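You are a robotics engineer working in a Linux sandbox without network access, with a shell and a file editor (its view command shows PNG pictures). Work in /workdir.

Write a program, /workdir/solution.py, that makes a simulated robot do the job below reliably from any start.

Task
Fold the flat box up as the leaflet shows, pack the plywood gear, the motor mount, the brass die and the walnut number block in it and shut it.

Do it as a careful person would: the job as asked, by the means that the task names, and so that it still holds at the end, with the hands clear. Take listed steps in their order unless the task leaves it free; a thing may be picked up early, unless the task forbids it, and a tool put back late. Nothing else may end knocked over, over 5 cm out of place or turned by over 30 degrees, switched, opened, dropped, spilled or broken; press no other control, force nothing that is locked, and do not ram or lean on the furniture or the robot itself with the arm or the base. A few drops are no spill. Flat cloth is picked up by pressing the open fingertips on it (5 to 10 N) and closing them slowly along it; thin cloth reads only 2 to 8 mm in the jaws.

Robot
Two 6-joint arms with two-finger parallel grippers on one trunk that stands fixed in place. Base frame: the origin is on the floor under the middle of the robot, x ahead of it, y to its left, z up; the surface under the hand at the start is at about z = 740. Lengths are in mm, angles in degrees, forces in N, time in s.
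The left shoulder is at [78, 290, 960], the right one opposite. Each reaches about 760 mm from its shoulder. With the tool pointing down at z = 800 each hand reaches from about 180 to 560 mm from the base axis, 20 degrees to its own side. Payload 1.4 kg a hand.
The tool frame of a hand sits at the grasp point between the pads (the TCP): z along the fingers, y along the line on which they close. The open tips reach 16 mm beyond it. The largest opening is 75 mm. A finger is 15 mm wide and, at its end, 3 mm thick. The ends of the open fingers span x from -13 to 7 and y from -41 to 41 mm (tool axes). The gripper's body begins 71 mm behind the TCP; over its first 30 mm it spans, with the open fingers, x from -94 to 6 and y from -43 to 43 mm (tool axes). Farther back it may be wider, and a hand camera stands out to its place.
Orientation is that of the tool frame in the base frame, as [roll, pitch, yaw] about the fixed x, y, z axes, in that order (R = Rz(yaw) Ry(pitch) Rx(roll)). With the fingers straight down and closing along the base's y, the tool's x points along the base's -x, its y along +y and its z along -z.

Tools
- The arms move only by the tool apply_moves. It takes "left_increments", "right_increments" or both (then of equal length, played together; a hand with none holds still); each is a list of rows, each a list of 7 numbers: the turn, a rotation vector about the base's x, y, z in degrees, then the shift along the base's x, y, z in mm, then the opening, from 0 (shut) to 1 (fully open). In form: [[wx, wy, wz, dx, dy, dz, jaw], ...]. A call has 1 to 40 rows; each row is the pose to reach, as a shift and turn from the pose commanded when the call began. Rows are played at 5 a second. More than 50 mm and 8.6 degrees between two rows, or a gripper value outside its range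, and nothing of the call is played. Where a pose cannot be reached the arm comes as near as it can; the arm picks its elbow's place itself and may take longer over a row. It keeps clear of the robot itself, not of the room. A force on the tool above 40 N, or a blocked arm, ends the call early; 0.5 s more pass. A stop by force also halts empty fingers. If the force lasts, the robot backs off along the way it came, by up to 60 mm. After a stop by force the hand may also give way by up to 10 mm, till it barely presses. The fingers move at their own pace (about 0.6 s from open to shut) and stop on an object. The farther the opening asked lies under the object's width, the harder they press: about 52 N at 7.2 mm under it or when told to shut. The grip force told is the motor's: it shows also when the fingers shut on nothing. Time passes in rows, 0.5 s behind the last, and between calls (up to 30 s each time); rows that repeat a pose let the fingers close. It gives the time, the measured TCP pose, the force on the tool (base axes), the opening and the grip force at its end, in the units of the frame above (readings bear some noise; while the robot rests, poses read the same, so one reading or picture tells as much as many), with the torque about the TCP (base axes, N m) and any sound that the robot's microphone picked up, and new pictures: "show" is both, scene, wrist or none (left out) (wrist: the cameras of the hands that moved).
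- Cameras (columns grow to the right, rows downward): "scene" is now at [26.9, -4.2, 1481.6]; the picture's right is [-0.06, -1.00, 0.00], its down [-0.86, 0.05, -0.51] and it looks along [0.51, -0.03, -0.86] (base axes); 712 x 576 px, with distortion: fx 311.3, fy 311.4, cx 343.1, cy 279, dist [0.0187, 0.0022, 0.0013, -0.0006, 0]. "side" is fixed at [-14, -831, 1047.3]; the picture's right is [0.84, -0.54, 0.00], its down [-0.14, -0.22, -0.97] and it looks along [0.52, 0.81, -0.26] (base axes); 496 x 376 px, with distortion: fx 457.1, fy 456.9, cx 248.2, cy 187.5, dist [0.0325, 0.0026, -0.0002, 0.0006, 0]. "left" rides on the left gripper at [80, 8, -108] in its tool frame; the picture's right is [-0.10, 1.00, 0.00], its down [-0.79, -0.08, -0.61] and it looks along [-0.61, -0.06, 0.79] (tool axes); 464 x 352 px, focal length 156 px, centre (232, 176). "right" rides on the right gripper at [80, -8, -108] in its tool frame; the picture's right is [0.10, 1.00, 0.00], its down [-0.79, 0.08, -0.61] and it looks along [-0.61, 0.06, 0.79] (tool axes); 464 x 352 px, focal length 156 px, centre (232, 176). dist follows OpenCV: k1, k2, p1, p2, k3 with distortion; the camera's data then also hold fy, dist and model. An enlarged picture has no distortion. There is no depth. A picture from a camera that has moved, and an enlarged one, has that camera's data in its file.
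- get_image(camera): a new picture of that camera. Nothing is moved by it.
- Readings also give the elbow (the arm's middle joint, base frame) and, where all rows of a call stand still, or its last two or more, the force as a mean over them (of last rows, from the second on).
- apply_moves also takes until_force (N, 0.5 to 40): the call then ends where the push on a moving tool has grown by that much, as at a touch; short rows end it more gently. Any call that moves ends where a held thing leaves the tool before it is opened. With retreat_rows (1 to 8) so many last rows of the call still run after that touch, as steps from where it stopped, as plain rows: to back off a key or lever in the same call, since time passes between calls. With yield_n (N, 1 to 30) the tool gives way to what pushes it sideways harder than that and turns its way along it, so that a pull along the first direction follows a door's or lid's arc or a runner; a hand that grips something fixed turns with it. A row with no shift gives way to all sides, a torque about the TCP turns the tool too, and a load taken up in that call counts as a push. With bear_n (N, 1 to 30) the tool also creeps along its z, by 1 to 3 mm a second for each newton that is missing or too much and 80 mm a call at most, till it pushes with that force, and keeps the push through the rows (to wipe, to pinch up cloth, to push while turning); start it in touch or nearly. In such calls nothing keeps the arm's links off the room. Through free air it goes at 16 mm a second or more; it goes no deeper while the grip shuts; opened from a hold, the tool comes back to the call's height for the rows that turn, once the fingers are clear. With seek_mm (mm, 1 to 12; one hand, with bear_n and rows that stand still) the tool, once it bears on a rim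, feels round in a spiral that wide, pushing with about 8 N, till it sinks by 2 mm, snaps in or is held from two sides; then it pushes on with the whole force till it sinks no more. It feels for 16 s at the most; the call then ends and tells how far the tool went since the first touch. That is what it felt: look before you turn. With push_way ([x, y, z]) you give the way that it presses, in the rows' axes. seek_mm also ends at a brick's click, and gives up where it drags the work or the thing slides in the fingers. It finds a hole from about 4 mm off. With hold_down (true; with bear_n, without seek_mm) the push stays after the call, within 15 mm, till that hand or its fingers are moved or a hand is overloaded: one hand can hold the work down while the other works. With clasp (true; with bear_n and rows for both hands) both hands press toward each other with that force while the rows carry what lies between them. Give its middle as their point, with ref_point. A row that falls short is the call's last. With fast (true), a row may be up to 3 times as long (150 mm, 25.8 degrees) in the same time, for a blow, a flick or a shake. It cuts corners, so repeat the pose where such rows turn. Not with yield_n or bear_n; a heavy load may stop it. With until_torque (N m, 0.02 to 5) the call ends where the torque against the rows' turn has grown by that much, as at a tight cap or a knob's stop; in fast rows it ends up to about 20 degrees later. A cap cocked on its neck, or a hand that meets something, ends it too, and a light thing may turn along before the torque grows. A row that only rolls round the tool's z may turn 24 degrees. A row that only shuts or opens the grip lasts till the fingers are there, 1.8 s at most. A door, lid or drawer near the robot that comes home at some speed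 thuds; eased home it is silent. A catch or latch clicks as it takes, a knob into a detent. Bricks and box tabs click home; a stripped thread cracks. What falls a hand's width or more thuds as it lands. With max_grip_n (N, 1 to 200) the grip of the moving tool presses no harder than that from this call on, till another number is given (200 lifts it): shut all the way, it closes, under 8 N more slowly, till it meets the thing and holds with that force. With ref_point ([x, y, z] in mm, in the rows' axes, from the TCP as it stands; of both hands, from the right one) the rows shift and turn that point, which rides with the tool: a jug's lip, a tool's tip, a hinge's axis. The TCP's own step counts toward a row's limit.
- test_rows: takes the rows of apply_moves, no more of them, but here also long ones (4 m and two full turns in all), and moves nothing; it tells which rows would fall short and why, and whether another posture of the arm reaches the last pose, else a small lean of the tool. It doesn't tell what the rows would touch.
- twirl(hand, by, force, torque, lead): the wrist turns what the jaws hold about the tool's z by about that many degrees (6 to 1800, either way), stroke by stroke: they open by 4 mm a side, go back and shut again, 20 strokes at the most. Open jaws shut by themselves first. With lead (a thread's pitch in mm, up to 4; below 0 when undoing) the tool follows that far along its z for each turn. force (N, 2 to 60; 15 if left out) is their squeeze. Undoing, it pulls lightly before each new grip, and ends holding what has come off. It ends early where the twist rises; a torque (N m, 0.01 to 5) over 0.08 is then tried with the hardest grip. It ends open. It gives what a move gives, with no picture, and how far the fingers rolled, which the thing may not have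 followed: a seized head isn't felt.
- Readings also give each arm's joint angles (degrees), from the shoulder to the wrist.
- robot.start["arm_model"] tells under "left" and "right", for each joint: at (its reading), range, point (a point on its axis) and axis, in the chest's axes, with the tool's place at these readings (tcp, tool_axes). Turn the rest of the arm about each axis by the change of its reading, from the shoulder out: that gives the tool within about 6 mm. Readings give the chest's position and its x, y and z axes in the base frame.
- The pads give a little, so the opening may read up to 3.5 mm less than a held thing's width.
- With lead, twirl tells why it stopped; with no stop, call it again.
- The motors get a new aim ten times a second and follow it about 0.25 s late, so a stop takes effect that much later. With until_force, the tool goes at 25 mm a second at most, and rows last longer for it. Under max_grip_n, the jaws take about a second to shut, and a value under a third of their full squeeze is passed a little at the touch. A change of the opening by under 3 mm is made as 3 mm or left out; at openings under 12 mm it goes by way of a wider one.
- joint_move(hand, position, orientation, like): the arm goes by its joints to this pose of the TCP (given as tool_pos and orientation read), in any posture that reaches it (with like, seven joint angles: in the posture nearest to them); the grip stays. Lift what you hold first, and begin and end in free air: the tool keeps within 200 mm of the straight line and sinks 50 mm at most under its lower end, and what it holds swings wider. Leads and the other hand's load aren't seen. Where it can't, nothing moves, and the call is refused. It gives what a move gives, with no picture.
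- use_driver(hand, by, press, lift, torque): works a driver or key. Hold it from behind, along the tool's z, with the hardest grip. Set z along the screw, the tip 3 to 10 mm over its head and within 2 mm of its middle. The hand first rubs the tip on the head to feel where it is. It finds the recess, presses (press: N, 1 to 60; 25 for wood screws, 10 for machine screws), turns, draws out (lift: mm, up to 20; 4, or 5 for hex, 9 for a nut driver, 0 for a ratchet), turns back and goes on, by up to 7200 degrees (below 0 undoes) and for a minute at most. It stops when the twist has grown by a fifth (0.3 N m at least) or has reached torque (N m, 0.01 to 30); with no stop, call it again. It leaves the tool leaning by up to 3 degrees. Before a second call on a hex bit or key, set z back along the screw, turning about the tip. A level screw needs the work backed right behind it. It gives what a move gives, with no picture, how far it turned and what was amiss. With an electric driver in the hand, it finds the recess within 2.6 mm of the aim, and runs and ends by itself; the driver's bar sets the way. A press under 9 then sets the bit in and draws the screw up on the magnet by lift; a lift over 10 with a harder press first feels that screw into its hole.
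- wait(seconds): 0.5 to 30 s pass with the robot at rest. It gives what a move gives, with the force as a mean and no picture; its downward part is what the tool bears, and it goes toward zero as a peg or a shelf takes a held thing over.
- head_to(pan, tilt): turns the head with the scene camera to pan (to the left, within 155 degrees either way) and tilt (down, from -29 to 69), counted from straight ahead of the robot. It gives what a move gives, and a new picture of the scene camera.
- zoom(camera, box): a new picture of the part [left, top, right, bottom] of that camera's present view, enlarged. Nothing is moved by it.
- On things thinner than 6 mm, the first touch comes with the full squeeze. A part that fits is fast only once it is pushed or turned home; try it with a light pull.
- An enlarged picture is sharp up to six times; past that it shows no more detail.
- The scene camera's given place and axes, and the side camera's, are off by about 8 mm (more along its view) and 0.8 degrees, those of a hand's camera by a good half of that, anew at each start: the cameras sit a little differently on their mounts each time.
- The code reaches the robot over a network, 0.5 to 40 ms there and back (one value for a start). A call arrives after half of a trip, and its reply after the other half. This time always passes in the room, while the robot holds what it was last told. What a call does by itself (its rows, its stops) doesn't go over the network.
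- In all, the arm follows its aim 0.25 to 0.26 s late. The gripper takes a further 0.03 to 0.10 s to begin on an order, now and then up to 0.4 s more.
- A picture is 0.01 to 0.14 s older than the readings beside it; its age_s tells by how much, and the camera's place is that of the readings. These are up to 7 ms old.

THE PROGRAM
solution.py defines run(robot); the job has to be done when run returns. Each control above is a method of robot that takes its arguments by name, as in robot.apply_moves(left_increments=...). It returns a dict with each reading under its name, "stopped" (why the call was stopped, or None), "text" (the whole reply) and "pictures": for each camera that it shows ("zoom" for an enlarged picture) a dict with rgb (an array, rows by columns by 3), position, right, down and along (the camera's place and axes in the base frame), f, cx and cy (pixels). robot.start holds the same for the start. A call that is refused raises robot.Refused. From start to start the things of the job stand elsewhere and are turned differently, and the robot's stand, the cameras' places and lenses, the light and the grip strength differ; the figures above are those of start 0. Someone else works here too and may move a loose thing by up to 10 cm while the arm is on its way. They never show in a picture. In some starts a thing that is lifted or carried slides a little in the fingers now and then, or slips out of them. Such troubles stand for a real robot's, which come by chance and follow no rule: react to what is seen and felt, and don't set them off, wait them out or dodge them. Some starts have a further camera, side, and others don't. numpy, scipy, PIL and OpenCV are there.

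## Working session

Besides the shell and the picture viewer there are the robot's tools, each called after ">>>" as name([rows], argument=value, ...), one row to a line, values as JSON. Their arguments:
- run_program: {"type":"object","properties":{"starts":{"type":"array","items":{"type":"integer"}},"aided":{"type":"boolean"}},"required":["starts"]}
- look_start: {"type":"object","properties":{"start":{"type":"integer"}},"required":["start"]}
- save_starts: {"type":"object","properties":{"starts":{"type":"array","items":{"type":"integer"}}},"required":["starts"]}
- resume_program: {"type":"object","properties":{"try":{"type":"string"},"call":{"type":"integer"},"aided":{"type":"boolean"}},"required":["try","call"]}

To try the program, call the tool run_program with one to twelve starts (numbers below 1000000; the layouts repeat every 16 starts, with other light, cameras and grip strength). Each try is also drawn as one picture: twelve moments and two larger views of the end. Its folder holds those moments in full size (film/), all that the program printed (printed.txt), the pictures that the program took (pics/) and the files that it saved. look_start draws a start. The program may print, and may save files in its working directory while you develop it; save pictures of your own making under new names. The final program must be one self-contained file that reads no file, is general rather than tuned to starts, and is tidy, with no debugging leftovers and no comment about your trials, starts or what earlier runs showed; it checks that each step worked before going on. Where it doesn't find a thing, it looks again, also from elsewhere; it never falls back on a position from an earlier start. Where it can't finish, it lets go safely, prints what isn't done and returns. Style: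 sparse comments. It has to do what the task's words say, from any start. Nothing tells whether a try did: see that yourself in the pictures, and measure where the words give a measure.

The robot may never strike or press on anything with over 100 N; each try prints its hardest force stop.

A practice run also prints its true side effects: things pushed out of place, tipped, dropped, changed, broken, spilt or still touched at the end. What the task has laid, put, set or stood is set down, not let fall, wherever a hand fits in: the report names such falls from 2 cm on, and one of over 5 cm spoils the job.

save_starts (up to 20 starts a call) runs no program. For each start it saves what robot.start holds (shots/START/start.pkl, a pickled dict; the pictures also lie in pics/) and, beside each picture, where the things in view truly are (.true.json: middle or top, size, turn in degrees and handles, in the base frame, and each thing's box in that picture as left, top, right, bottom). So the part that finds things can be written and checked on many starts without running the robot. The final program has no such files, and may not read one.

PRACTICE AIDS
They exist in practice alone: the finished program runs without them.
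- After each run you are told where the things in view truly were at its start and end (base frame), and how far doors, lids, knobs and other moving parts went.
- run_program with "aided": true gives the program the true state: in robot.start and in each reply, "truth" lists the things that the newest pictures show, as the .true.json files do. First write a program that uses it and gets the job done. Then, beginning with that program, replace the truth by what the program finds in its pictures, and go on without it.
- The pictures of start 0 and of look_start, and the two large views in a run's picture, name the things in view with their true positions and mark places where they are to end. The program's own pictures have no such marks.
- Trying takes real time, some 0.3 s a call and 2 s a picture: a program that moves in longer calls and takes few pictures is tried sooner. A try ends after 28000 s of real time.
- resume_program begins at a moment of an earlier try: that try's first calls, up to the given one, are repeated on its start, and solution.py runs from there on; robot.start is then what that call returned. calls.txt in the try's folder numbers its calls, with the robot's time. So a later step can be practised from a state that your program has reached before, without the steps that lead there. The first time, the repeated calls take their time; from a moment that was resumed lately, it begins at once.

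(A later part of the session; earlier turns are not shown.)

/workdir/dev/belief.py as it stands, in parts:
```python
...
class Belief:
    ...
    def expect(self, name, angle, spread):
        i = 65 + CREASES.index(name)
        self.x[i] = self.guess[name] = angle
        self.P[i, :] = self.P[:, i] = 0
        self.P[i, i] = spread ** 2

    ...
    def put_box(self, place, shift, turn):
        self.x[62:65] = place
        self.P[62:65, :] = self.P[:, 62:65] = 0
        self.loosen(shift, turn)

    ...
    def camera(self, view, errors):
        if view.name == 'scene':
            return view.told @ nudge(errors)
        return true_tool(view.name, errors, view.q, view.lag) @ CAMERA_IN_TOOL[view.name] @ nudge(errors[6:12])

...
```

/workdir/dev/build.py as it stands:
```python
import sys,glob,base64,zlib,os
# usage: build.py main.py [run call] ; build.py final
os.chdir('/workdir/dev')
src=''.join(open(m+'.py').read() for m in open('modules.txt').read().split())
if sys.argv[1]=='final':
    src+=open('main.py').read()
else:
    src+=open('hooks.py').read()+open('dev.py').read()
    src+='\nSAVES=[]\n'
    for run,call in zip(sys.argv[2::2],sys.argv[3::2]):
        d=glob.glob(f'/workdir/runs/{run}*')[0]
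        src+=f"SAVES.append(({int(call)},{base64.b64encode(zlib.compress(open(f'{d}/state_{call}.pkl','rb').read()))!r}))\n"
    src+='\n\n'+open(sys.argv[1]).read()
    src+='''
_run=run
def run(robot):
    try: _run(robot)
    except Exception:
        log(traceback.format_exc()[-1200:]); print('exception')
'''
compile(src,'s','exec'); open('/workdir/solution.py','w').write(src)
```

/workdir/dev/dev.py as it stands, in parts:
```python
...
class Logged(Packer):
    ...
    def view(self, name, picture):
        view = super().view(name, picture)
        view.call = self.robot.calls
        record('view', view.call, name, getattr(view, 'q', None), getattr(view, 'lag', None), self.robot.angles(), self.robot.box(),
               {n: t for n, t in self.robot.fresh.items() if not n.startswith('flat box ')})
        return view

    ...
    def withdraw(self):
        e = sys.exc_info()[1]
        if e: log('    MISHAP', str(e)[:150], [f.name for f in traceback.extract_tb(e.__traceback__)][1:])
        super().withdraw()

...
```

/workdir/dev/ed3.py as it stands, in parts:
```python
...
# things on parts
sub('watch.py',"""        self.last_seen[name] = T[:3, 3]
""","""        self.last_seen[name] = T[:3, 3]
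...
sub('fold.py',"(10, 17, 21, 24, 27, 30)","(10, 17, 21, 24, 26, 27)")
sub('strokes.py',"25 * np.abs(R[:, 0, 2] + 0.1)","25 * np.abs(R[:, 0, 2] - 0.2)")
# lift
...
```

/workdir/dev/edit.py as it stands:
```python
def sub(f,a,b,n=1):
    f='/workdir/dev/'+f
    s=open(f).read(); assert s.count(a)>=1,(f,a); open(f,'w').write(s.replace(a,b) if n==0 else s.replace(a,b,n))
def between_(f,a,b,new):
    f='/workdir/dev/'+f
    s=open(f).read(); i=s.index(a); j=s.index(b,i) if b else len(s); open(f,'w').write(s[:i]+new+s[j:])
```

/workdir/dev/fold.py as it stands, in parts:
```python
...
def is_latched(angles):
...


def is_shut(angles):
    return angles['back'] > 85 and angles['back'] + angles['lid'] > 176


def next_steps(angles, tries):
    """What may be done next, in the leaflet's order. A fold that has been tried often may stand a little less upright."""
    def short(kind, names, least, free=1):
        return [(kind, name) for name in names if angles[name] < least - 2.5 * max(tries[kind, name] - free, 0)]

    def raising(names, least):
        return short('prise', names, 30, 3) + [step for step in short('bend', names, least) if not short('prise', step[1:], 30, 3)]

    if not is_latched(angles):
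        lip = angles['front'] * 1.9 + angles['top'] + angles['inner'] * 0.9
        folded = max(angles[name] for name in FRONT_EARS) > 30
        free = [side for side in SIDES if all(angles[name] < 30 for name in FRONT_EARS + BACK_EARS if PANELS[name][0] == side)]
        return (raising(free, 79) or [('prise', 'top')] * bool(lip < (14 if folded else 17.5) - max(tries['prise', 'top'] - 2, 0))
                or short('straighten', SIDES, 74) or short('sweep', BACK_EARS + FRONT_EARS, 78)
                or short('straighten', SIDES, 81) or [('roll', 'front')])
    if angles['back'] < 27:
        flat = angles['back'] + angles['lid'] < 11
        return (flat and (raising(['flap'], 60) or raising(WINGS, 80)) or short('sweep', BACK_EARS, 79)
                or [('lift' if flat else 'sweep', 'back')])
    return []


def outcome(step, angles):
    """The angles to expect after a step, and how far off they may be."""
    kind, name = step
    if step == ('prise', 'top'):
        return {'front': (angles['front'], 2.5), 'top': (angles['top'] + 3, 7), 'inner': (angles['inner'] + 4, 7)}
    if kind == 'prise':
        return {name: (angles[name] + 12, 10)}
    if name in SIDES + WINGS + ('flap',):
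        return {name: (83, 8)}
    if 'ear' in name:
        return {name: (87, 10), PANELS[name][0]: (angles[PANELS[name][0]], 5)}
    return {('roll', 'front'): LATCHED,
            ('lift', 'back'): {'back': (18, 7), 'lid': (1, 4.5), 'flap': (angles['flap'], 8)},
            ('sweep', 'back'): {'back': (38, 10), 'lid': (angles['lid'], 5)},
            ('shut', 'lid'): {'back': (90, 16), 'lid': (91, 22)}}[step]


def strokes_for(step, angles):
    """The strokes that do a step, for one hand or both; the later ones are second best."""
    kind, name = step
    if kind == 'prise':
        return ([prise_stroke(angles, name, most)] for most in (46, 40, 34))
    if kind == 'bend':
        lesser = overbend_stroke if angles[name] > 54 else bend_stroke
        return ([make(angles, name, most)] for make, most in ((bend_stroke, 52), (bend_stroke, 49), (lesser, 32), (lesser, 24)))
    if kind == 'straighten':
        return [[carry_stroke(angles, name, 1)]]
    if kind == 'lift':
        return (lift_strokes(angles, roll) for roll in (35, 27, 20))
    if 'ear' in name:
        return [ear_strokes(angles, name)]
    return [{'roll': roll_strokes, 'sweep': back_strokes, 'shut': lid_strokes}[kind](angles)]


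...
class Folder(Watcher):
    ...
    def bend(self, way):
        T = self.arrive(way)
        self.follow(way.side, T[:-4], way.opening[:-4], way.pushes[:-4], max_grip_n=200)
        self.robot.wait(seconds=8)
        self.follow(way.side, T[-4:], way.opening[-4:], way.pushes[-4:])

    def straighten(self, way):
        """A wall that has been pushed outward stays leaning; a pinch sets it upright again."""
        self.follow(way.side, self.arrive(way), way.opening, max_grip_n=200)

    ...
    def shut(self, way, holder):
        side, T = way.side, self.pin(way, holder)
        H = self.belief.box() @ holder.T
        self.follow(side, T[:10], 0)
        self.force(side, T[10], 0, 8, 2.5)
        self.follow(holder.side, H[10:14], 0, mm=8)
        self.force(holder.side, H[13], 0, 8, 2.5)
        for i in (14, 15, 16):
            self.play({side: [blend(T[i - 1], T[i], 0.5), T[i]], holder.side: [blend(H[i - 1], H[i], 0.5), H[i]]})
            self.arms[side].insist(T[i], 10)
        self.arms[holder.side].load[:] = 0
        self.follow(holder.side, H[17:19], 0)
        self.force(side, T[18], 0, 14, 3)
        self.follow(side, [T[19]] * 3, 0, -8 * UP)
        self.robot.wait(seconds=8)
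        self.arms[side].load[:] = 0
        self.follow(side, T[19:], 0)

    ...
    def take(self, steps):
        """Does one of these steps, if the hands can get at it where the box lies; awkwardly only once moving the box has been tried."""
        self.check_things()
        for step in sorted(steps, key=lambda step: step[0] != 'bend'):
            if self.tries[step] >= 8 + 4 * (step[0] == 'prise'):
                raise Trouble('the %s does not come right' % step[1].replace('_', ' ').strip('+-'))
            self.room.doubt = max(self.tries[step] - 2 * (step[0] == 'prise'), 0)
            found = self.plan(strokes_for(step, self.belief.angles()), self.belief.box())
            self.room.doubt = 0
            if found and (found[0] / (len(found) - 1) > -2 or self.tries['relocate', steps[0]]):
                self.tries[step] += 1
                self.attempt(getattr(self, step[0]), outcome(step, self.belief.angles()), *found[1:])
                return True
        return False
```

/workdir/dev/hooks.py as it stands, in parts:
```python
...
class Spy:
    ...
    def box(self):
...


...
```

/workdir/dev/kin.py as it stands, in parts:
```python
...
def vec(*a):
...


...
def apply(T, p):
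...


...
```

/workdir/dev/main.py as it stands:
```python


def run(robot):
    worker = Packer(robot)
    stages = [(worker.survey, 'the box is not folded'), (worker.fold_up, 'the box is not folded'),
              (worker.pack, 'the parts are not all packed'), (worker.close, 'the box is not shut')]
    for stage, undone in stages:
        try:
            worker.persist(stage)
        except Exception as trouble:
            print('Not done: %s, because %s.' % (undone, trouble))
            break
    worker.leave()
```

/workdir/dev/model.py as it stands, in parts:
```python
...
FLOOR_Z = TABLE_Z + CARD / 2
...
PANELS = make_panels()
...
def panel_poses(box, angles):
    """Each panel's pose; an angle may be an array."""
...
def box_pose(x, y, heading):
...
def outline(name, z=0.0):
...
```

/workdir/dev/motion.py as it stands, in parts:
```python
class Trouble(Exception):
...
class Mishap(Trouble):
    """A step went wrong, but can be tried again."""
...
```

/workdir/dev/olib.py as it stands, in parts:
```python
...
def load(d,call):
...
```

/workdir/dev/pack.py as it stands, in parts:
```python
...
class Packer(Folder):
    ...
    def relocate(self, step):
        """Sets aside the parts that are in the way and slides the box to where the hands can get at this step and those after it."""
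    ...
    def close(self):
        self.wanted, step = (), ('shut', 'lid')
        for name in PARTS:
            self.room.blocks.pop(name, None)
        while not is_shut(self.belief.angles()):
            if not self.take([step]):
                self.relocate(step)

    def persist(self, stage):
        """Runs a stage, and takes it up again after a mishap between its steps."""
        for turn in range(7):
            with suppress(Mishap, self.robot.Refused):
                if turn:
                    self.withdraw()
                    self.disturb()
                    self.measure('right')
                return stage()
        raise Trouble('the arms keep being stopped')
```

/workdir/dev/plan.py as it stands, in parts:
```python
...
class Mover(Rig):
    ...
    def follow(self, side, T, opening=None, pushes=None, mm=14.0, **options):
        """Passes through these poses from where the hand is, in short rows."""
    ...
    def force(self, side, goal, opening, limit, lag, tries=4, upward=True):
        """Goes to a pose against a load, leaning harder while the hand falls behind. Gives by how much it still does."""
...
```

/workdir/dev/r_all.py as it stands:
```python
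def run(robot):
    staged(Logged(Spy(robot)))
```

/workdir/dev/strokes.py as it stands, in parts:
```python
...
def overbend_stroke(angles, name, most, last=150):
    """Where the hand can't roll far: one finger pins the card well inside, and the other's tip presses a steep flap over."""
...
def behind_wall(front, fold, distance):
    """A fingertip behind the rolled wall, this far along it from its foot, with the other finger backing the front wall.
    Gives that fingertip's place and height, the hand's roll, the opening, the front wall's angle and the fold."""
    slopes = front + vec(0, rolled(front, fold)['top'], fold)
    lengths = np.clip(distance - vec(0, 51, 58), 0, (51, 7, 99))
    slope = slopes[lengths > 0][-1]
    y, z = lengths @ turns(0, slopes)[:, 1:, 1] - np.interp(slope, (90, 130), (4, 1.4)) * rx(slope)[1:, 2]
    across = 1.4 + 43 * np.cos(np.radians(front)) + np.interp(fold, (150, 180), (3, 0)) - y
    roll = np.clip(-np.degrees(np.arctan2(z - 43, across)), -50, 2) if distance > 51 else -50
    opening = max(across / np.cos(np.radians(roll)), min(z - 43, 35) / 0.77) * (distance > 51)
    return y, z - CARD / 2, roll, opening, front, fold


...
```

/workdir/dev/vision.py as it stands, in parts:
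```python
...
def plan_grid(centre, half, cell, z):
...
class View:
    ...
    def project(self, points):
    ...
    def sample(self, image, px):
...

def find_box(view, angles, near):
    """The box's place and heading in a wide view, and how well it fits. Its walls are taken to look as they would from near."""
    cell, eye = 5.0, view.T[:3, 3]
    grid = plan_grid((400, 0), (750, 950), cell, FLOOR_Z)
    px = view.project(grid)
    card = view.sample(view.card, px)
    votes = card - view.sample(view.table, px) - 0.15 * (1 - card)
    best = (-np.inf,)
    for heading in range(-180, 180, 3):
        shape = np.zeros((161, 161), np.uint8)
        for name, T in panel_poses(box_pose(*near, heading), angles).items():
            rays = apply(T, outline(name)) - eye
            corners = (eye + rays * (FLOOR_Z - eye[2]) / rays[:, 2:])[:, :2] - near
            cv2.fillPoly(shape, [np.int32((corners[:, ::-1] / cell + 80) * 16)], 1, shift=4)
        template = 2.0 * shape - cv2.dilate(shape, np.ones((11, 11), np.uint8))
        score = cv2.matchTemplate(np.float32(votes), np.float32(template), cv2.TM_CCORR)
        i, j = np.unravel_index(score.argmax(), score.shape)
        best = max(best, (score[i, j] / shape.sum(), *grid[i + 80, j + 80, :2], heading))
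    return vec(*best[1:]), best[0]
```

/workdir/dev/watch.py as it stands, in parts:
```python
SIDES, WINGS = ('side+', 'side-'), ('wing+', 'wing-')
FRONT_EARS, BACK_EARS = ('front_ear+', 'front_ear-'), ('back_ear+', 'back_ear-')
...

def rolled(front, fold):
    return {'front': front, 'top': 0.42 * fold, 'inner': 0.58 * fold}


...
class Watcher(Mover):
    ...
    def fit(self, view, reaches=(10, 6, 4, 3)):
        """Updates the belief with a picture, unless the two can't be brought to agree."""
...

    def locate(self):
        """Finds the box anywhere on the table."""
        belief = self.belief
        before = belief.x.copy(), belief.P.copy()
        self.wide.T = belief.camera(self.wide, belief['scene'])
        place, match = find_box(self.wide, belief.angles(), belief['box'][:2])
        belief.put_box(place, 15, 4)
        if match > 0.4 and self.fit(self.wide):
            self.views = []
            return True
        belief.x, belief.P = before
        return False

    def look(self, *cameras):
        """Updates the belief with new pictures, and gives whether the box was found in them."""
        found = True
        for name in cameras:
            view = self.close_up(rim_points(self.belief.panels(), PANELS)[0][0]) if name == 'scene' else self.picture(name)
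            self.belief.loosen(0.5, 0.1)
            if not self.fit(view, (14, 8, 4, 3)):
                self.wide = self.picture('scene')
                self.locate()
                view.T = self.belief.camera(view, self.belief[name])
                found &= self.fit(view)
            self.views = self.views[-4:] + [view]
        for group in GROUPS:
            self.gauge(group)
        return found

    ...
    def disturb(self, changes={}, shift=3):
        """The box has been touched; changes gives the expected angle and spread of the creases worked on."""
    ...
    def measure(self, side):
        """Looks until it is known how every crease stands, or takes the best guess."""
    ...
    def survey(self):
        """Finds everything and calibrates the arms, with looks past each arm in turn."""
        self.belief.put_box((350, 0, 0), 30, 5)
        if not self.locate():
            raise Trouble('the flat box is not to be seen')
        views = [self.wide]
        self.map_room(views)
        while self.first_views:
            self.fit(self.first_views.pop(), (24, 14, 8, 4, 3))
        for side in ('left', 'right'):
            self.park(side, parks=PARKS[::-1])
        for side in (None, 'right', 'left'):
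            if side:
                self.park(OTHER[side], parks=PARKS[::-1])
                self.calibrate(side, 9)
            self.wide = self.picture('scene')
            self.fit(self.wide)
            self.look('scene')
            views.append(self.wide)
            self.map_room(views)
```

```bash
cd /workdir/dev; cat > /tmp/ed.py <<'EOF'
import sys; sys.path.insert(0,'/workdir/dev')
from edit import *
between_('fold.py','def is_shut','def outcome','''def is_shut(angles):
    return angles['back'] > 85 and angles['back'] + angles['lid'] > 176


def next_steps(angles, tries):
    """What may be done next, in the leaflet's order. A fold that has been tried often, or that the hands
    can't get at, may stand a little less upright."""
    def short(kind, names, least, free=1):
        return [(kind, name) for name in names if angles[name] < least - 2.5 * max(tries[kind, name] - free, 0)
                - 6 * max(tries['relocate', (kind, name)] - 2, 0)]

    def raising(names, least):
        return short('prise', names, 30, 3) + [step for step in short('bend', names, least) if not short('prise', step[1:], 30, 3)]

    if not is_latched(angles):
        lip = angles['front'] * 1.9 + angles['top'] + angles['inner'] * 0.9
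        folded = max(angles[name] for name in FRONT_EARS) > 30
        free = [side for side in SIDES if all(angles[name] < 30 for name in FRONT_EARS + BACK_EARS if PANELS[name][0] == side)]
        return (raising(free, 79) or [('prise', 'top')] * bool(lip < (14 if folded else 17.5) - max(tries['prise', 'top'] - 2, 0))
                or short('straighten', SIDES, 74) or short('sweep', BACK_EARS + FRONT_EARS * bool(angles['front'] < 30), 78)
                or short('straighten', SIDES, 81) or [('roll', 'front')])
    slope = angles['back'] + angles['lid']
    if angles['back'] < 27:
        wings = raising(WINGS, 60) + [step for step in short('overbend', WINGS, 88.5, 2) if not raising(step[1:], 60)]
        return (slope < 11 and (raising(['flap'], 60) or wings) or short('sweep', BACK_EARS, 79)
                or [('sweep', 'back')] * bool(slope >= 11) + [('lift', 'back')] * bool(slope < 20))
    return []


''')
sub('fold.py',"""    if name in SIDES + WINGS + ('flap',):
        return {name: (83, 8)}""","""    if name in SIDES + WINGS + ('flap',):
        return {name: (92, 6) if kind == 'overbend' else (83, 8)}""")
sub('fold.py',"def strokes_for(step, angles):","def strokes_for(step, angles, tried=0):")
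sub('fold.py',"""    if kind == 'straighten':
        return [[carry""","""    if kind == 'overbend':
        return ([overbend_stroke(angles, name, most, min(159 + 6 * tried, 171))] for most in (32, 24))
    if kind == 'straighten':
        return [[carry""")
sub('fold.py',"strokes_for(step, self.belief.angles()), self.belief.box())","strokes_for(step, self.belief.angles(), self.tries[step]), self.belief.box())")
sub('fold.py',"key=lambda step: step[0] != 'bend')","key=lambda step: 'bend' not in step[0])")
sub('fold.py',"""        self.follow(way.side, T[-4:], way.opening[-4:], way.pushes[-4:])

""","""        self.follow(way.side, T[-4:], way.opening[-4:], way.pushes[-4:])

    overbend = bend

""")
sub('fold.py',"""        self.force(side, T[10], 0, 8, 2.5)
""","""        if self.force(side, T[10], 0, 8, 2.5) > 14:
            self.arms[side].load[:] = 0
            self.follow(side, T[9::-1], 0)
            raise Mishap('the lid sticks')
""")
sub('strokes.py',"""    across = 1.4 + 43 * np.cos(np.radians(front)) + np.interp(fold, (150, 180), (3, 0)) - y
    roll = np.clip(-np.degrees(np.arctan2(z - 43, across)), -50, 2) if distance > 51 else -50
    opening = max(across / np.cos(np.radians(roll)), min(z - 43, 35) / 0.77) * (distance > 51)""",
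"""    backing = np.interp(fold, (90, 125), (37, 43))
    across = 1.4 + backing * np.cos(np.radians(front)) + np.interp(fold, (150, 180), (3, 0)) - y
    roll = np.clip(-np.degrees(np.arctan2(z - backing, across)), -50, 2) if distance > 51 else -50
    opening = max(across / np.cos(np.radians(roll)), min(z - backing, 41) / 0.77) * (distance > 51)""")
between_('vision.py','def find_box',None,'''def find_box(view, shapes, near, headings):
    """The box's place and heading in a wide view, which of these shapes it has, and how well that fits.
    Its walls are taken to look as they would from near."""
    cell, eye = 5.0, view.T[:3, 3]
    grid = plan_grid((400, 0), (750, 950), cell, FLOOR_Z)
    px = view.project(grid)
    card = view.sample(view.card, px)
    votes = card - view.sample(view.table, px) - 0.15 * (1 - card)
    best = (-np.inf,)
    for (index, angles), heading in product(enumerate(shapes), headings):
        shape = np.zeros((161, 161), np.uint8)
        for name, T in panel_poses(box_pose(*near, heading), angles).items():
            rays = apply(T, outline(name)) - eye
            corners = (eye + rays * (FLOOR_Z - eye[2]) / rays[:, 2:])[:, :2] - near
            cv2.fillPoly(shape, [np.int32((corners[:, ::-1] / cell + 80) * 16)], 1, shift=4)
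        template = 2.0 * shape - cv2.dilate(shape, np.ones((11, 11), np.uint8))
        score = cv2.matchTemplate(np.float32(votes), np.float32(template), cv2.TM_CCORR)
        i, j = np.unravel_index(score.argmax(), score.shape)
        best = max(best, (score[i, j], shape.sum(), index, *grid[i + 80, j + 80, :2], heading))
    return vec(*best[3:]), shapes[best[2]], best[0] / best[1]
''')
between_('watch.py','    def locate(self):','    def look(self','''    def locate(self, turn=45):
        """Finds the box anywhere on the table, also if its raised lid stands otherwise than was thought."""
        belief = self.belief
        before = belief.x.copy(), belief.P.copy()
        self.wide.T = belief.camera(self.wide, belief['scene'])
        shapes = [{**belief.angles(), **lid} for lid in [{}] + LID_STATES * bool(belief['back'] > 27)]
        place, shape, match = find_box(self.wide, shapes, belief['box'][:2], belief['box'][2] + np.arange(-turn, turn, 3))
        belief.put_box(place, 15, 4)
        if shape is not shapes[0]:
            for name in ('back', 'lid'):
                belief.expect(name, shape[name], 10)
        if match > 0.4 and self.fit(self.wide):
            self.views = []
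            return True
        belief.x, belief.P = before
        return False

''')
sub('watch.py',"if not self.locate():\n            raise Trouble('the flat","if not self.locate(180):\n            raise Trouble('the flat")
sub('watch.py',"""

def rolled(front""","""LID_STATES = [{'back': back, 'lid': lid} for back, lid in ((40, 10), (55, 25), (75, 35), (90, 60), (90, 91))]


def rolled(front""")
sub('pack.py',"""                self.relocate(step)

    def persist""","""                self.relocate(step)
        if not self.in_sight:
            raise Mishap('the box is not to be seen')

    def persist""")
between_('pack.py','    def persist(self, stage):',None,'''    def persist(self, stage):
        """Runs a stage, and takes it up again after a mishap between its steps."""
        for turn in range(7):
            try:
                if turn:
                    self.withdraw()
                    self.disturb()
                    self.measure('right')
                return stage()
            except (Mishap, self.robot.Refused) as mishap:
                reason = mishap
        raise Trouble(reason)
''')
EOF
python3 /tmp/ed.py; head -12 kin.py; sed -n 1,12p watch.py; cat dev.py hooks.py | cut -c1-200; cat e4.py
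```

```text
import re
from collections import Counter
from contextlib import contextmanager, suppress
from itertools import takewhile

import numpy as np
import cv2
from scipy.spatial.transform import Rotation
from scipy import ndimage

SIGN = {'left': -1.0, 'right': 1.0}
Q_LOW = np.array([-148.0, -88.0, 2.0, -88.0, 2.0, -118.0])


SIDES, WINGS = ('side+', 'side-'), ('wing+', 'wing-')
FRONT_EARS, BACK_EARS = ('front_ear+', 'front_ear-'), ('back_ear+', 'back_ear-')
ROLL = 'front', 'top', 'inner'
GROUPS = [(name,) for name in SIDES] + [('back', 'lid'), ROLL] + [(name,) for name in FRONT_EARS + BACK_EARS + WINGS + ('flap',)]
LID_STATES = [{'back': back, 'lid': lid} for back, lid in ((40, 10), (55, 25), (75, 35), (90, 60), (90, 91))]


def rolled(front, fold):
    return {'front': front, 'top': 0.42 * fold, 'inner': 0.58 * fold}



_REC = open('rec.pkl', 'wb')


def record(*a):
    pickle.dump(a, _REC); _REC.flush()


class Logged(Packer):
    limit = 1e9

    def view(self, name, picture):
        view = super().view(name, picture)
        view.call = self.robot.calls
        record('view', view.call, name, getattr(view, 'q', None), getattr(view, 'lag', None), self.robot.angles(), self.robot.box(),
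               {n: t for n, t in self.robot.fresh.items() if not n.startswith('flat box ')})
        return view

    def send(self, rows, options):
        self.robot.before = {side: arm.command for side, arm in self.arms.items()}
        return super().send(rows, options)

    def fit(self, view, *a):
        record('fit', view.call, self.belief.x.copy(), np.float32(self.belief.P), dict(self.belief.guess))
        ok = super().fit(view, *a)
        if not ok:
            log('      fit refused', view.call, view.name)
        return ok

    def locate(self):
        ok = super().locate()
        log('      locate', ok, self.belief['box'], self.robot.box())
        return ok

    def status(self):
        b, true, told = self.belief, self.robot.angles(), self.__dict__.setdefault('told', {})
        out = []
        for n in CREASES:
            t = true.get(n, np.nan)
            if abs(b[n] - told.get(n, 0)) > 1.5 or abs(t - b[n]) > 5.5:
                out.append('%s %.0f/%.0f%s' % (brief(n), b[n], t, '!' * int(abs(t - b[n]) > 4) + '?' * int(b.spread(n) > 3.5)))
                told[n] = b[n]
        t = self.robot.box()
        return 'box %.0f,%.0f,%.0f' % tuple(b['box']) + (' e%.0f,%.0f,%.1f' % tuple((b['box'] - t + 180) % 360 - 180) if t is not None else '') + ' | ' + ' '.join(out)

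    def measure(self, side):
        save(self)
        call, n = self.robot.calls, self.glances
        super().measure(side)
        log('    m%d g%d' % (call, self.glances - n), self.status())

    def settle_for(self, names):
        if len(names): log('      settle for', names)
        super().settle_for(names)

    def plan(self, choices, box):
        found = super().plan(choices, box)
        self.score = found and found[0]
        return found

    def stamp(self, *a):
        log('[%d t%.0f w%.0f]' % (self.robot.calls, self.robot.t, time.time() - _T0), *a)
        if time.time() - _T0 > self.limit:
            raise SystemError('time')

    def take(self, steps):
        save(self)
        self.began, before = self.robot.calls, Counter(self.tries)
        self.steps = before
        ok = super().take(steps)
        if not ok: self.stamp('no way for', steps)
        return ok

    def attempt(self, action, changes, way, *more):
        what = list(self.tries - self.steps)[:1] if action.__name__ != 'carry' else ('carry', more[0][:2, 3], np.degrees(np.arctan2(more[0][1, 0], more[0][0, 0])).round())
        self.stamp('s%d' % self.began, *what, way.side, '%.0f' % way.score, '%.0f' % self.score if self.score else '')
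        super().attempt(action, changes, way, *more)

    def handle(self, action, name, way, *more):
        self.stamp(action.__name__, name, way.side, '%.0f' % way.score, *(['%.0f' % more[0].score, more[1]] if more else []))
        super().handle(action, name, way, *more)
        save(self)
        log('    s%d' % self.robot.calls)

    def withdraw(self):
        e = sys.exc_info()[1]
        if e: log('    MISHAP', str(e)[:150], [f.name for f in traceback.extract_tb(e.__traceback__)][1:])
        super().withdraw()

    def spot(self, name, view, near, span, *least):
        record('spot', view.call, name, view.T, near, span)
        ok = super().spot(name, view, near, span, *least)
        t = self.robot.truth.get(name)
        e = 'e%.0f,%.0f,%.0f tilt %s' % (*(self.part_pose(name)[:2, 3] - t['centre'][:2]), (rotvec(self.part_pose(name)[:3, :3])[2] - t['yaw'] + 90) % 180 - 90 if name not in ROUND else 0, t.get('tilt
        if not self.tries: return ok
        log('      spot', view.call, view.name, name.split()[-1], self.part_pose(name)[:2, 3].round() if ok else 'no', e)
        return ok

    def best_places(self, *a):
        t = time.process_time()
        r = super().best_places(*a)
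        log('    places %.0fs' % (time.process_time() - t), [(round(a), len(p)) for a, b, p, c in r[:4]])
        return r

    def relocate(self, step):
        save(self)
        self.began = self.robot.calls
        self.stamp('relocate', step)
        super().relocate(step)

    def survey(self):
        super().survey()
        self.stamp('surveyed', self.status(), ' '.join('%s %.0f,%.0f' % (n.split()[-1], *b[0][:2, 3]) for n, b in self.room.blocks.items() if not n.startswith('wall')))

    def pack(self):
        save(self)
        self.stamp('pack')
        super().pack()


def logged(stage):
    def call():
        try: stage()
        except Exception as e:
            log('  STAGE MISHAP', type(e).__name__, str(e)[:150], [f.name for f in traceback.extract_tb(e.__traceback__)][1:])
            raise
    return call


def staged(worker, first=0, last=4):
    try:
        for stage in (worker.survey, worker.fold_up, worker.pack, worker.close)[first:last]:
            worker.persist(logged(stage))
        worker.stamp('finished')
        print('finished')
    except (Trouble, worker.robot.Refused) as trouble:
        log('TROUBLE', trouble, [f.name for f in traceback.extract_tb(trouble.__traceback__)][1:])
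        print('trouble', trouble)
    worker.leave()
    worker.picture('scene')
    log('end', worker.robot.t, {brief(n): round(a) for n, a in worker.robot.angles().items()})


def watch_rows(w, names=ROLL):
    force = w.force

    def spy(side, goal, *a, **k):
        call = w.robot.calls
        behind = force(side, goal, *a, **k)
        w.robot.get_image(camera='scene')
        t, r = w.robot.angles(), w.reply
        log('      [%s n%d b%.0f F%.0f]' % ('/'.join('%.0f' % t.get(n, -99) for n in names), w.robot.calls - call - 1, behind, np.linalg.norm(r[side + '_contact_force'])))
        return behind
    w.force = spy


import pickle, os, time, sys, traceback
from PIL import Image
np.set_printoptions(precision=1, suppress=True, linewidth=200)
_OUT = open('log.txt', 'w')
_T0 = time.time()
SHORT = {'right side': 'side+', 'left side': 'side-', 'right front ear': 'front_ear+', 'left front ear': 'front_ear-',
         'right back ear': 'back_ear+', 'left back ear': 'back_ear-', 'front wall': 'front', 'wall top': 'top',
         'inner wall': 'inner', 'back wall': 'back', 'lid': 'lid', 'lid flap': 'flap', 'right lid wing': 'wing+',
         'left lid wing': 'wing-'}
brief = lambda n: n.replace('front_ear', 'fe').replace('back_ear', 'be').replace('side', 's').replace('wing', 'w')


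def log(*a):
    print(*a, file=_OUT, flush=True)


class Spy:
    def __init__(self, robot, calls=0):
        self._r, self.start, self.Refused, self.calls, self.t = robot, robot.start, robot.Refused, calls, 0
        self.truth, self.age, self.before = {}, {}, None
        self.take(robot.start)

    def take(self, r):
        self.t = r.get('t') or self.t
        self.fresh = {t['name']: t for t in r.get('truth', [])}
        self.truth.update(self.fresh)
        self.age.update(dict.fromkeys(self.fresh, self.calls))
        for l in r['text'].split('\n'):
            if not l.startswith(('t:', 'left_', 'right_', 'chest', 'head', 'taken', 'stops so', 'truth')) and 'joints allow' not in l and 'times;' not in l and 'left the tool' not in l:
                log('      >>', self.calls, re.sub(r'out of reach, approached as far as the arm can|\(the readings.*|\(1 is at the shoulder\)', '', l)[:200])

    def __getattr__(self, name):
        def call(**k):
            self.calls += 1
            r = getattr(self._r, name)(**k)
            record('call', self.calls, name, k, {a: b for a, b in r.items() if a not in ('pictures', 'truth')}, self.before)
            self.take(r)
            return r
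        return call

    def angles(self):
        return {SHORT[n[9:]]: t['now'] for n, t in self.truth.items() if n[9:] in SHORT}

    def box(self):
        b = self.truth.get('flat box')
        return vec(*b['centre'][:2], b['yaw'] - 90) if b else None


def _state(o):
    if type(o).__name__ == 'View':
        return None
    if type(o).__name__ in globals() and hasattr(o, '__dict__') and type(o).__module__ == Spy.__module__:
        return ('obj', type(o).__name__, id(o), {k: _state(v) for k, v in o.__dict__.items() if k not in ('robot', 'reply', 'views') and not callable(v)})
    if type(o) is dict:
        return {k: _state(v) for k, v in o.items()}
    return o


def _unstate(o, seen):
    if isinstance(o, tuple) and len(o) == 4 and isinstance(o[0], str) and o[0] == 'obj':
        if o[2] not in seen:
            seen[o[2]] = object.__new__(globals()[o[1]])
            seen[o[2]].__dict__.update({k: _unstate(v, seen) for k, v in o[3].items()})
        return seen[o[2]]
    if type(o) is dict:
        return {k: _unstate(v, seen) for k, v in o.items()}
    return o


def save(rig):
    pickle.dump(_state(rig), open(f'state_{rig.robot.calls}.pkl', 'wb'))


def restore(robot):
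    import base64, zlib
    rigs = [(_unstate(pickle.loads(zlib.decompress(base64.b64decode(s))), {}), c) for c, s in SAVES]
    rig, SAVED_CALL = min(rigs, key=lambda r: sum(np.abs(a.q - np.delete(robot.start[s + '_joint angles'], 2)).sum() for s, a in r[0].arms.items()))
    rig.robot, rig.reply, rig.views = Spy(robot, SAVED_CALL), robot.start, []
    rig.wide = rig.picture('scene')
    return rig


_SHOTS = [0]


def snap(rig, tag, point=(0, 0, 30), half=170, cams=('side', 'scene')):
    """Development close-ups of a point given in the box's frame."""
    X = apply(rig.belief.box(), point)
    for cam in cams:
        try:
            if cam in SIGN:
                p = rig.robot.get_image(camera=cam)['pictures'][cam]
            else:
                if cam not in rig.robot.start['pictures']:
                    rig.robot.start['pictures'][cam] = rig.robot.get_image(camera=cam)['pictures'][cam]
                v = View(rig.robot.start['pictures'][cam])
                c = v.project(X); h = half * v.f[0] / apply(inv(v.T), X)[2]; k = v.size[1] / v.size[0]
                box = [max(0, c[0] - h), max(0, c[1] - h * k), min(v.size[0], c[0] + h), min(v.size[1], c[1] + h * k)]
                p = rig.robot.zoom(camera=cam, box=[int(b) for b in box])['pictures']['zoom']
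        except rig.robot.Refused:
            continue
        im = cv2.resize(p['rgb'], (464, 360), interpolation=cv2.INTER_AREA)
        im = np.clip(im * (125.0 / im.mean()), 0, 255).astype(np.uint8)
        cv2.putText(im, tag, (4, 18), 0, 0.6, (255, 255, 0), 2)
        _SHOTS[0] += 1
        Image.fromarray(im).save(f'snap_{_SHOTS[0]:03d}.jpg', quality=90)
def run(robot):
    w = restore(robot)
    watch_rows(w)
    for k in range(2):
        if not is_latched(w.belief.angles()):
            w.take([('roll', 'front')])
    log('end', {brief(n): round(a) for n, a in w.robot.angles().items()})
```

```bash
cd /workdir/dev; python3 - <<'EOF'
from edit import *
sub('kin.py','from itertools import takewhile','from itertools import product, takewhile')
sub('dev.py','''    def locate(self):
        ok = super().locate()''','''    def locate(self, *a):
        ok = super().locate(*a)''')
EOF
cat dry.py | head -80; export OMP_NUM_THREADS=1 OPENBLAS_NUM_THREADS=1; (time python3 dry.py 6 v) > /tmp/d6.txt 2>&1 & (time python3 dry.py 13 v) > /tmp/d13.txt 2>&1; wait; tail -30 /tmp/d6.txt | cut -c1-200; tail -30 /tmp/d13.txt | cut -c1-200
```

```text
"""Dry run of the planning with a kinematic stand-in for the robot."""
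from lib import *
import sys, traceback
exec(open('/workdir/dev/main.py').read())
class Fake:
    Refused=KeyError
    def __init__(s,i):
        s.start=start(i); s.T={a:measured_pose(s.start,a) for a in SIGN}; s.w={a:75. for a in SIGN}; s.t=0; s.calls=0; s.hold=None
    def reply(s):
        r={'stopped':None,'text':'click click' if 0 else ''}
        for a in SIGN:
            q=many_ik(a,s.T[a]); r[a+'_joint angles']=np.insert(q,2,0); r[a+'_gripper_width']=s.w[a]
        return r
    def apply_moves(s,**k):
        s.calls+=1; n=0
        for a in SIGN:
            rows=k.get(a+'_increments')
            if rows: r=np.array(rows[-1]); s.T[a]=pose(rot(r[:3])@s.T[a][:3,:3],s.T[a][:3,3]+r[3:6]); s.w[a]=max(75*r[6],s.hold or 0); n=len(rows)
        s.t+=n/5+0.5
        return s.reply()
    def joint_move(s,**k): return s.reply()
    def wait(s,seconds): s.t+=seconds
Arm.expected_lag=lambda self,q,way:np.zeros(6); Arm.learn=lambda *a:None
class Dry(Packer):
    def look(s,*c): s.robot.t+=0.3; return True
    def picture(s,n): return None
    def check_things(s): pass
    def spot(s,name,*a):
        if name not in s.room.blocks: s.set_part(name,s.moved)
        return True
    def fit(s,*a): return True
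    def locate(s): return True
    def measure(s,side): s.settle_for(s.belief.vague())
    def take(s,steps):
        t=time.time(); before=Counter(s.tries); ok=super().take(steps); st=list(s.tries-before)
        if VERB or not ok: print('  ',st or ('none of',steps),'%.0fs'%(time.time()-t),round(s.robot.t),flush=True)
        return ok
    def plan(s,c,box):
        s.lastplan=super().plan(c,box); return s.lastplan
    def attempt(s,action,changes,way,*more):
        if action.__name__=='carry': s.notes.append('CARRY%s%.0f(%.0f,%.0f,%.0f)'%(way.side[0].upper(),way.score,*more[0][:2,3],np.degrees(np.arctan2(more[0][1,0],more[0][0,0]))))
        else: s.notes.append('%s%s%.0f'%(action.__name__[:2],way.side[0].upper(),s.lastplan[0]))
        if action.__name__=='bend' and np.degrees(np.arccos(-way.T[:,2,2].max()))<42 and s.belief[list(changes)[0]]<54: changes={list(changes)[0]:(72,5)}
        if action.__name__=='prise':
            n=list(changes)[-1]; changes={'top':(20,5)} if n=='inner' else {n:(35,5)}
        super().attempt(action,changes,way,*more)
    def press_home(s,way): super().press_home(way); s.clicks=2
    def withdraw(s):
        e=sys.exc_info()[1]
        if e: print('   MISHAP',e,[f.name for f in traceback.extract_tb(e.__traceback__)][1:],flush=True)
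        super().withdraw()
    def transfer(s,name,way,put,packing):
        s.robot.hold=put.opening[0]-11; a=s.part_pose(name)[:2,3]
        try: super().transfer(name,way,put,packing)
        finally: s.robot.hold=None
        if not packing: s.notes.append('%s%s%.0f>(%.0f,%.0f)'%(name.split()[-1],way.side[0].upper(),way.score,*s.part_pose(name)[:2,3]))
        else: s.notes.append('pk%s%.0f/%.0f'%(way.side[0].upper(),way.score,put.score))
    def rake(s,name,way):
        T=s.belief.box()@way.T; s.moved=lifted(s.part_pose(name),0.85*(T[5]-T[4])[:3,3]); super().rake(name,way); s.notes.append('rake%s%s%.0f'%(name.split()[-1],way.side[0].upper(),way.score))
    def seek(s):
        for n in PARTS:
            if n not in s.room.blocks: s.set_part(n,pose(p=s.last_seen[n]))
    def best_places(s,*a):
        t=time.time(); r=super().best_places(*a); print('   places %.0fs'%(time.time()-t),[(round(a),len(p)) for a,b,p,c in r[:4]],flush=True); return r
def setup(i):
    w=Dry(Fake(i)); w.notes=[]; tr=truth(i); b=w.belief; b.x[:56]=0
    b.put_box((*tr['flat box']['centre'][:2],tr['flat box']['yaw']-90),0.1,0.1)
    b.observe(w.wide,PANELS,(20,10,6,4,3)); w.wanted=(); w.map_room([w.wide]); w.wanted=tuple(PARTS)
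    for n in list(w.room.blocks):
        if n.startswith('thing') and w.room.blocks[n][0][1,3]>-350: del w.room.blocks[n]
    known={0:(640,270,40),6:(594,233,56),13:(640,230,50),14:(598,163,56),5:(559,198,56),2:(523,163,56),4:(523,92,56)}
    for n,t in tr.items():
        if n in PARTS: w.set_part(n,pose(rz(t['yaw']*(PARTS[n][0]!=PARTS[n][1])),(*t['centre'][:2],TABLE_Z)))
    c=tr.get('carriage')
    if c: c=(*c['centre'][:2],c['yaw'])
    elif i in (6,14,5,2,4): c=known[i]
    else:
        th=[t for t in find_things(w.wide,w.room.table,[]) if max(t[2][:2])>40 and t[0][1,3]>0 and w.wide.sample(w.wide.hue,w.wide.project(apply(t[0],[(14,0,28),(0,14,28)]))).max()>0.12]
        c=(*th[0][0][:2,3],np.degrees(np.arctan2(th[0][0][1,0],th[0][0][0,0]))+90*(th[0][2][1]>th[0][2][0])) if th else known.get(i)
    if c: w.room.blocks['thing']=pose(rz(c[2]),(*c[:2],TABLE_Z)),vec(-55,-23,0),vec(55,23,28)
== 6 [ 341. -128.   36.]
   [('prise', 'side+')] 0s 24
   [('bend', 'side+')] 0s 42
   [('prise', 'side-')] 0s 52
   [('bend', 'side-')] 0s 70
   places 36s [(178, 17), (178, 17), (178, 17), (177, 17)]
   [('prise', 'top')] 0s 131
   [('sweep', 'back_ear+')] 2s 153
   [('sweep', 'back_ear-')] 3s 177
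   [('sweep', 'front_ear+')] 2s 204
   [('sweep', 'front_ear-')] 2s 225
   [('roll', 'front')] 2s 271
   [('prise', 'flap')] 0s 284
   [('bend', 'flap')] 0s 301
   [('prise', 'wing+')] 0s 314
   [('bend', 'wing+')] 0s 332
   [('overbend', 'wing+')] 0s 350
   [('prise', 'wing-')] 0s 361
   [('bend', 'wing-')] 0s 379
   [('overbend', 'wing-')] 0s 396
   [('lift', 'back')] 1s 417
   [('sweep', 'back')] 2s 442
   [('shut', 'lid')] 2s 564
   prR14 beR4 prR15 beR14 gearL13>(492,238) dieL10>(548,294) CARRYR16(400,0,74) prL1 swR30 swR25 swL31 swL21 roL5 prR16 beR7 prR9 beR9 beR16 prR16 beR14 beR16 liR14 swR18 pkL13/16 pkL10/15 pkL3/10 pkL
   robot 569 s, 196 calls, cpu 63 s

real	1m3.372s
user	0m55.515s
sys	0m6.900s
== 13 [ 333. -137.   26.]
   [('prise', 'side+')] 0s 24
   [('bend', 'side+')] 0s 42
   [('prise', 'side-')] 0s 52
   [('bend', 'side-')] 0s 70
   places 32s [(178, 17), (178, 17), (178, 17), (176, 17)]
   [('prise', 'top')] 1s 124
   [('sweep', 'back_ear+')] 2s 147
   [('sweep', 'back_ear-')] 2s 170
   [('sweep', 'front_ear+')] 2s 198
   [('sweep', 'front_ear-')] 2s 218
   [('roll', 'front')] 2s 265
   [('prise', 'flap')] 0s 277
   [('bend', 'flap')] 0s 295
   [('prise', 'wing+')] 0s 307
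   [('bend', 'wing+')] 0s 325
   [('overbend', 'wing+')] 0s 343
   [('prise', 'wing-')] 0s 353
   [('bend', 'wing-')] 0s 371
   [('overbend', 'wing-')] 0s 389
   [('lift', 'back')] 1s 410
   [('sweep', 'back')] 2s 437
   [('shut', 'lid')] 4s 550
   prR14 beR5 prR15 beR12 blockL12>(520,252) rakemountL18 CARRYR16(400,0,74) prL1 swR30 swR25 swL31 swL21 roL5 prR16 beR7 prR9 beR9 beR16 prR16 beR14 beR16 liR14 swR9 pkL11/14 pkL1/0 pkR4/3 pkR-12/-3 
   robot 554 s, 190 calls, cpu 62 s

real	1m2.994s
user	0m54.407s
sys	0m7.490s
```

```bash
cd /workdir/dev; python3 build.py r_all.py; wc -l /workdir/solution.py
```

```text
2685 /workdir/solution.py
```

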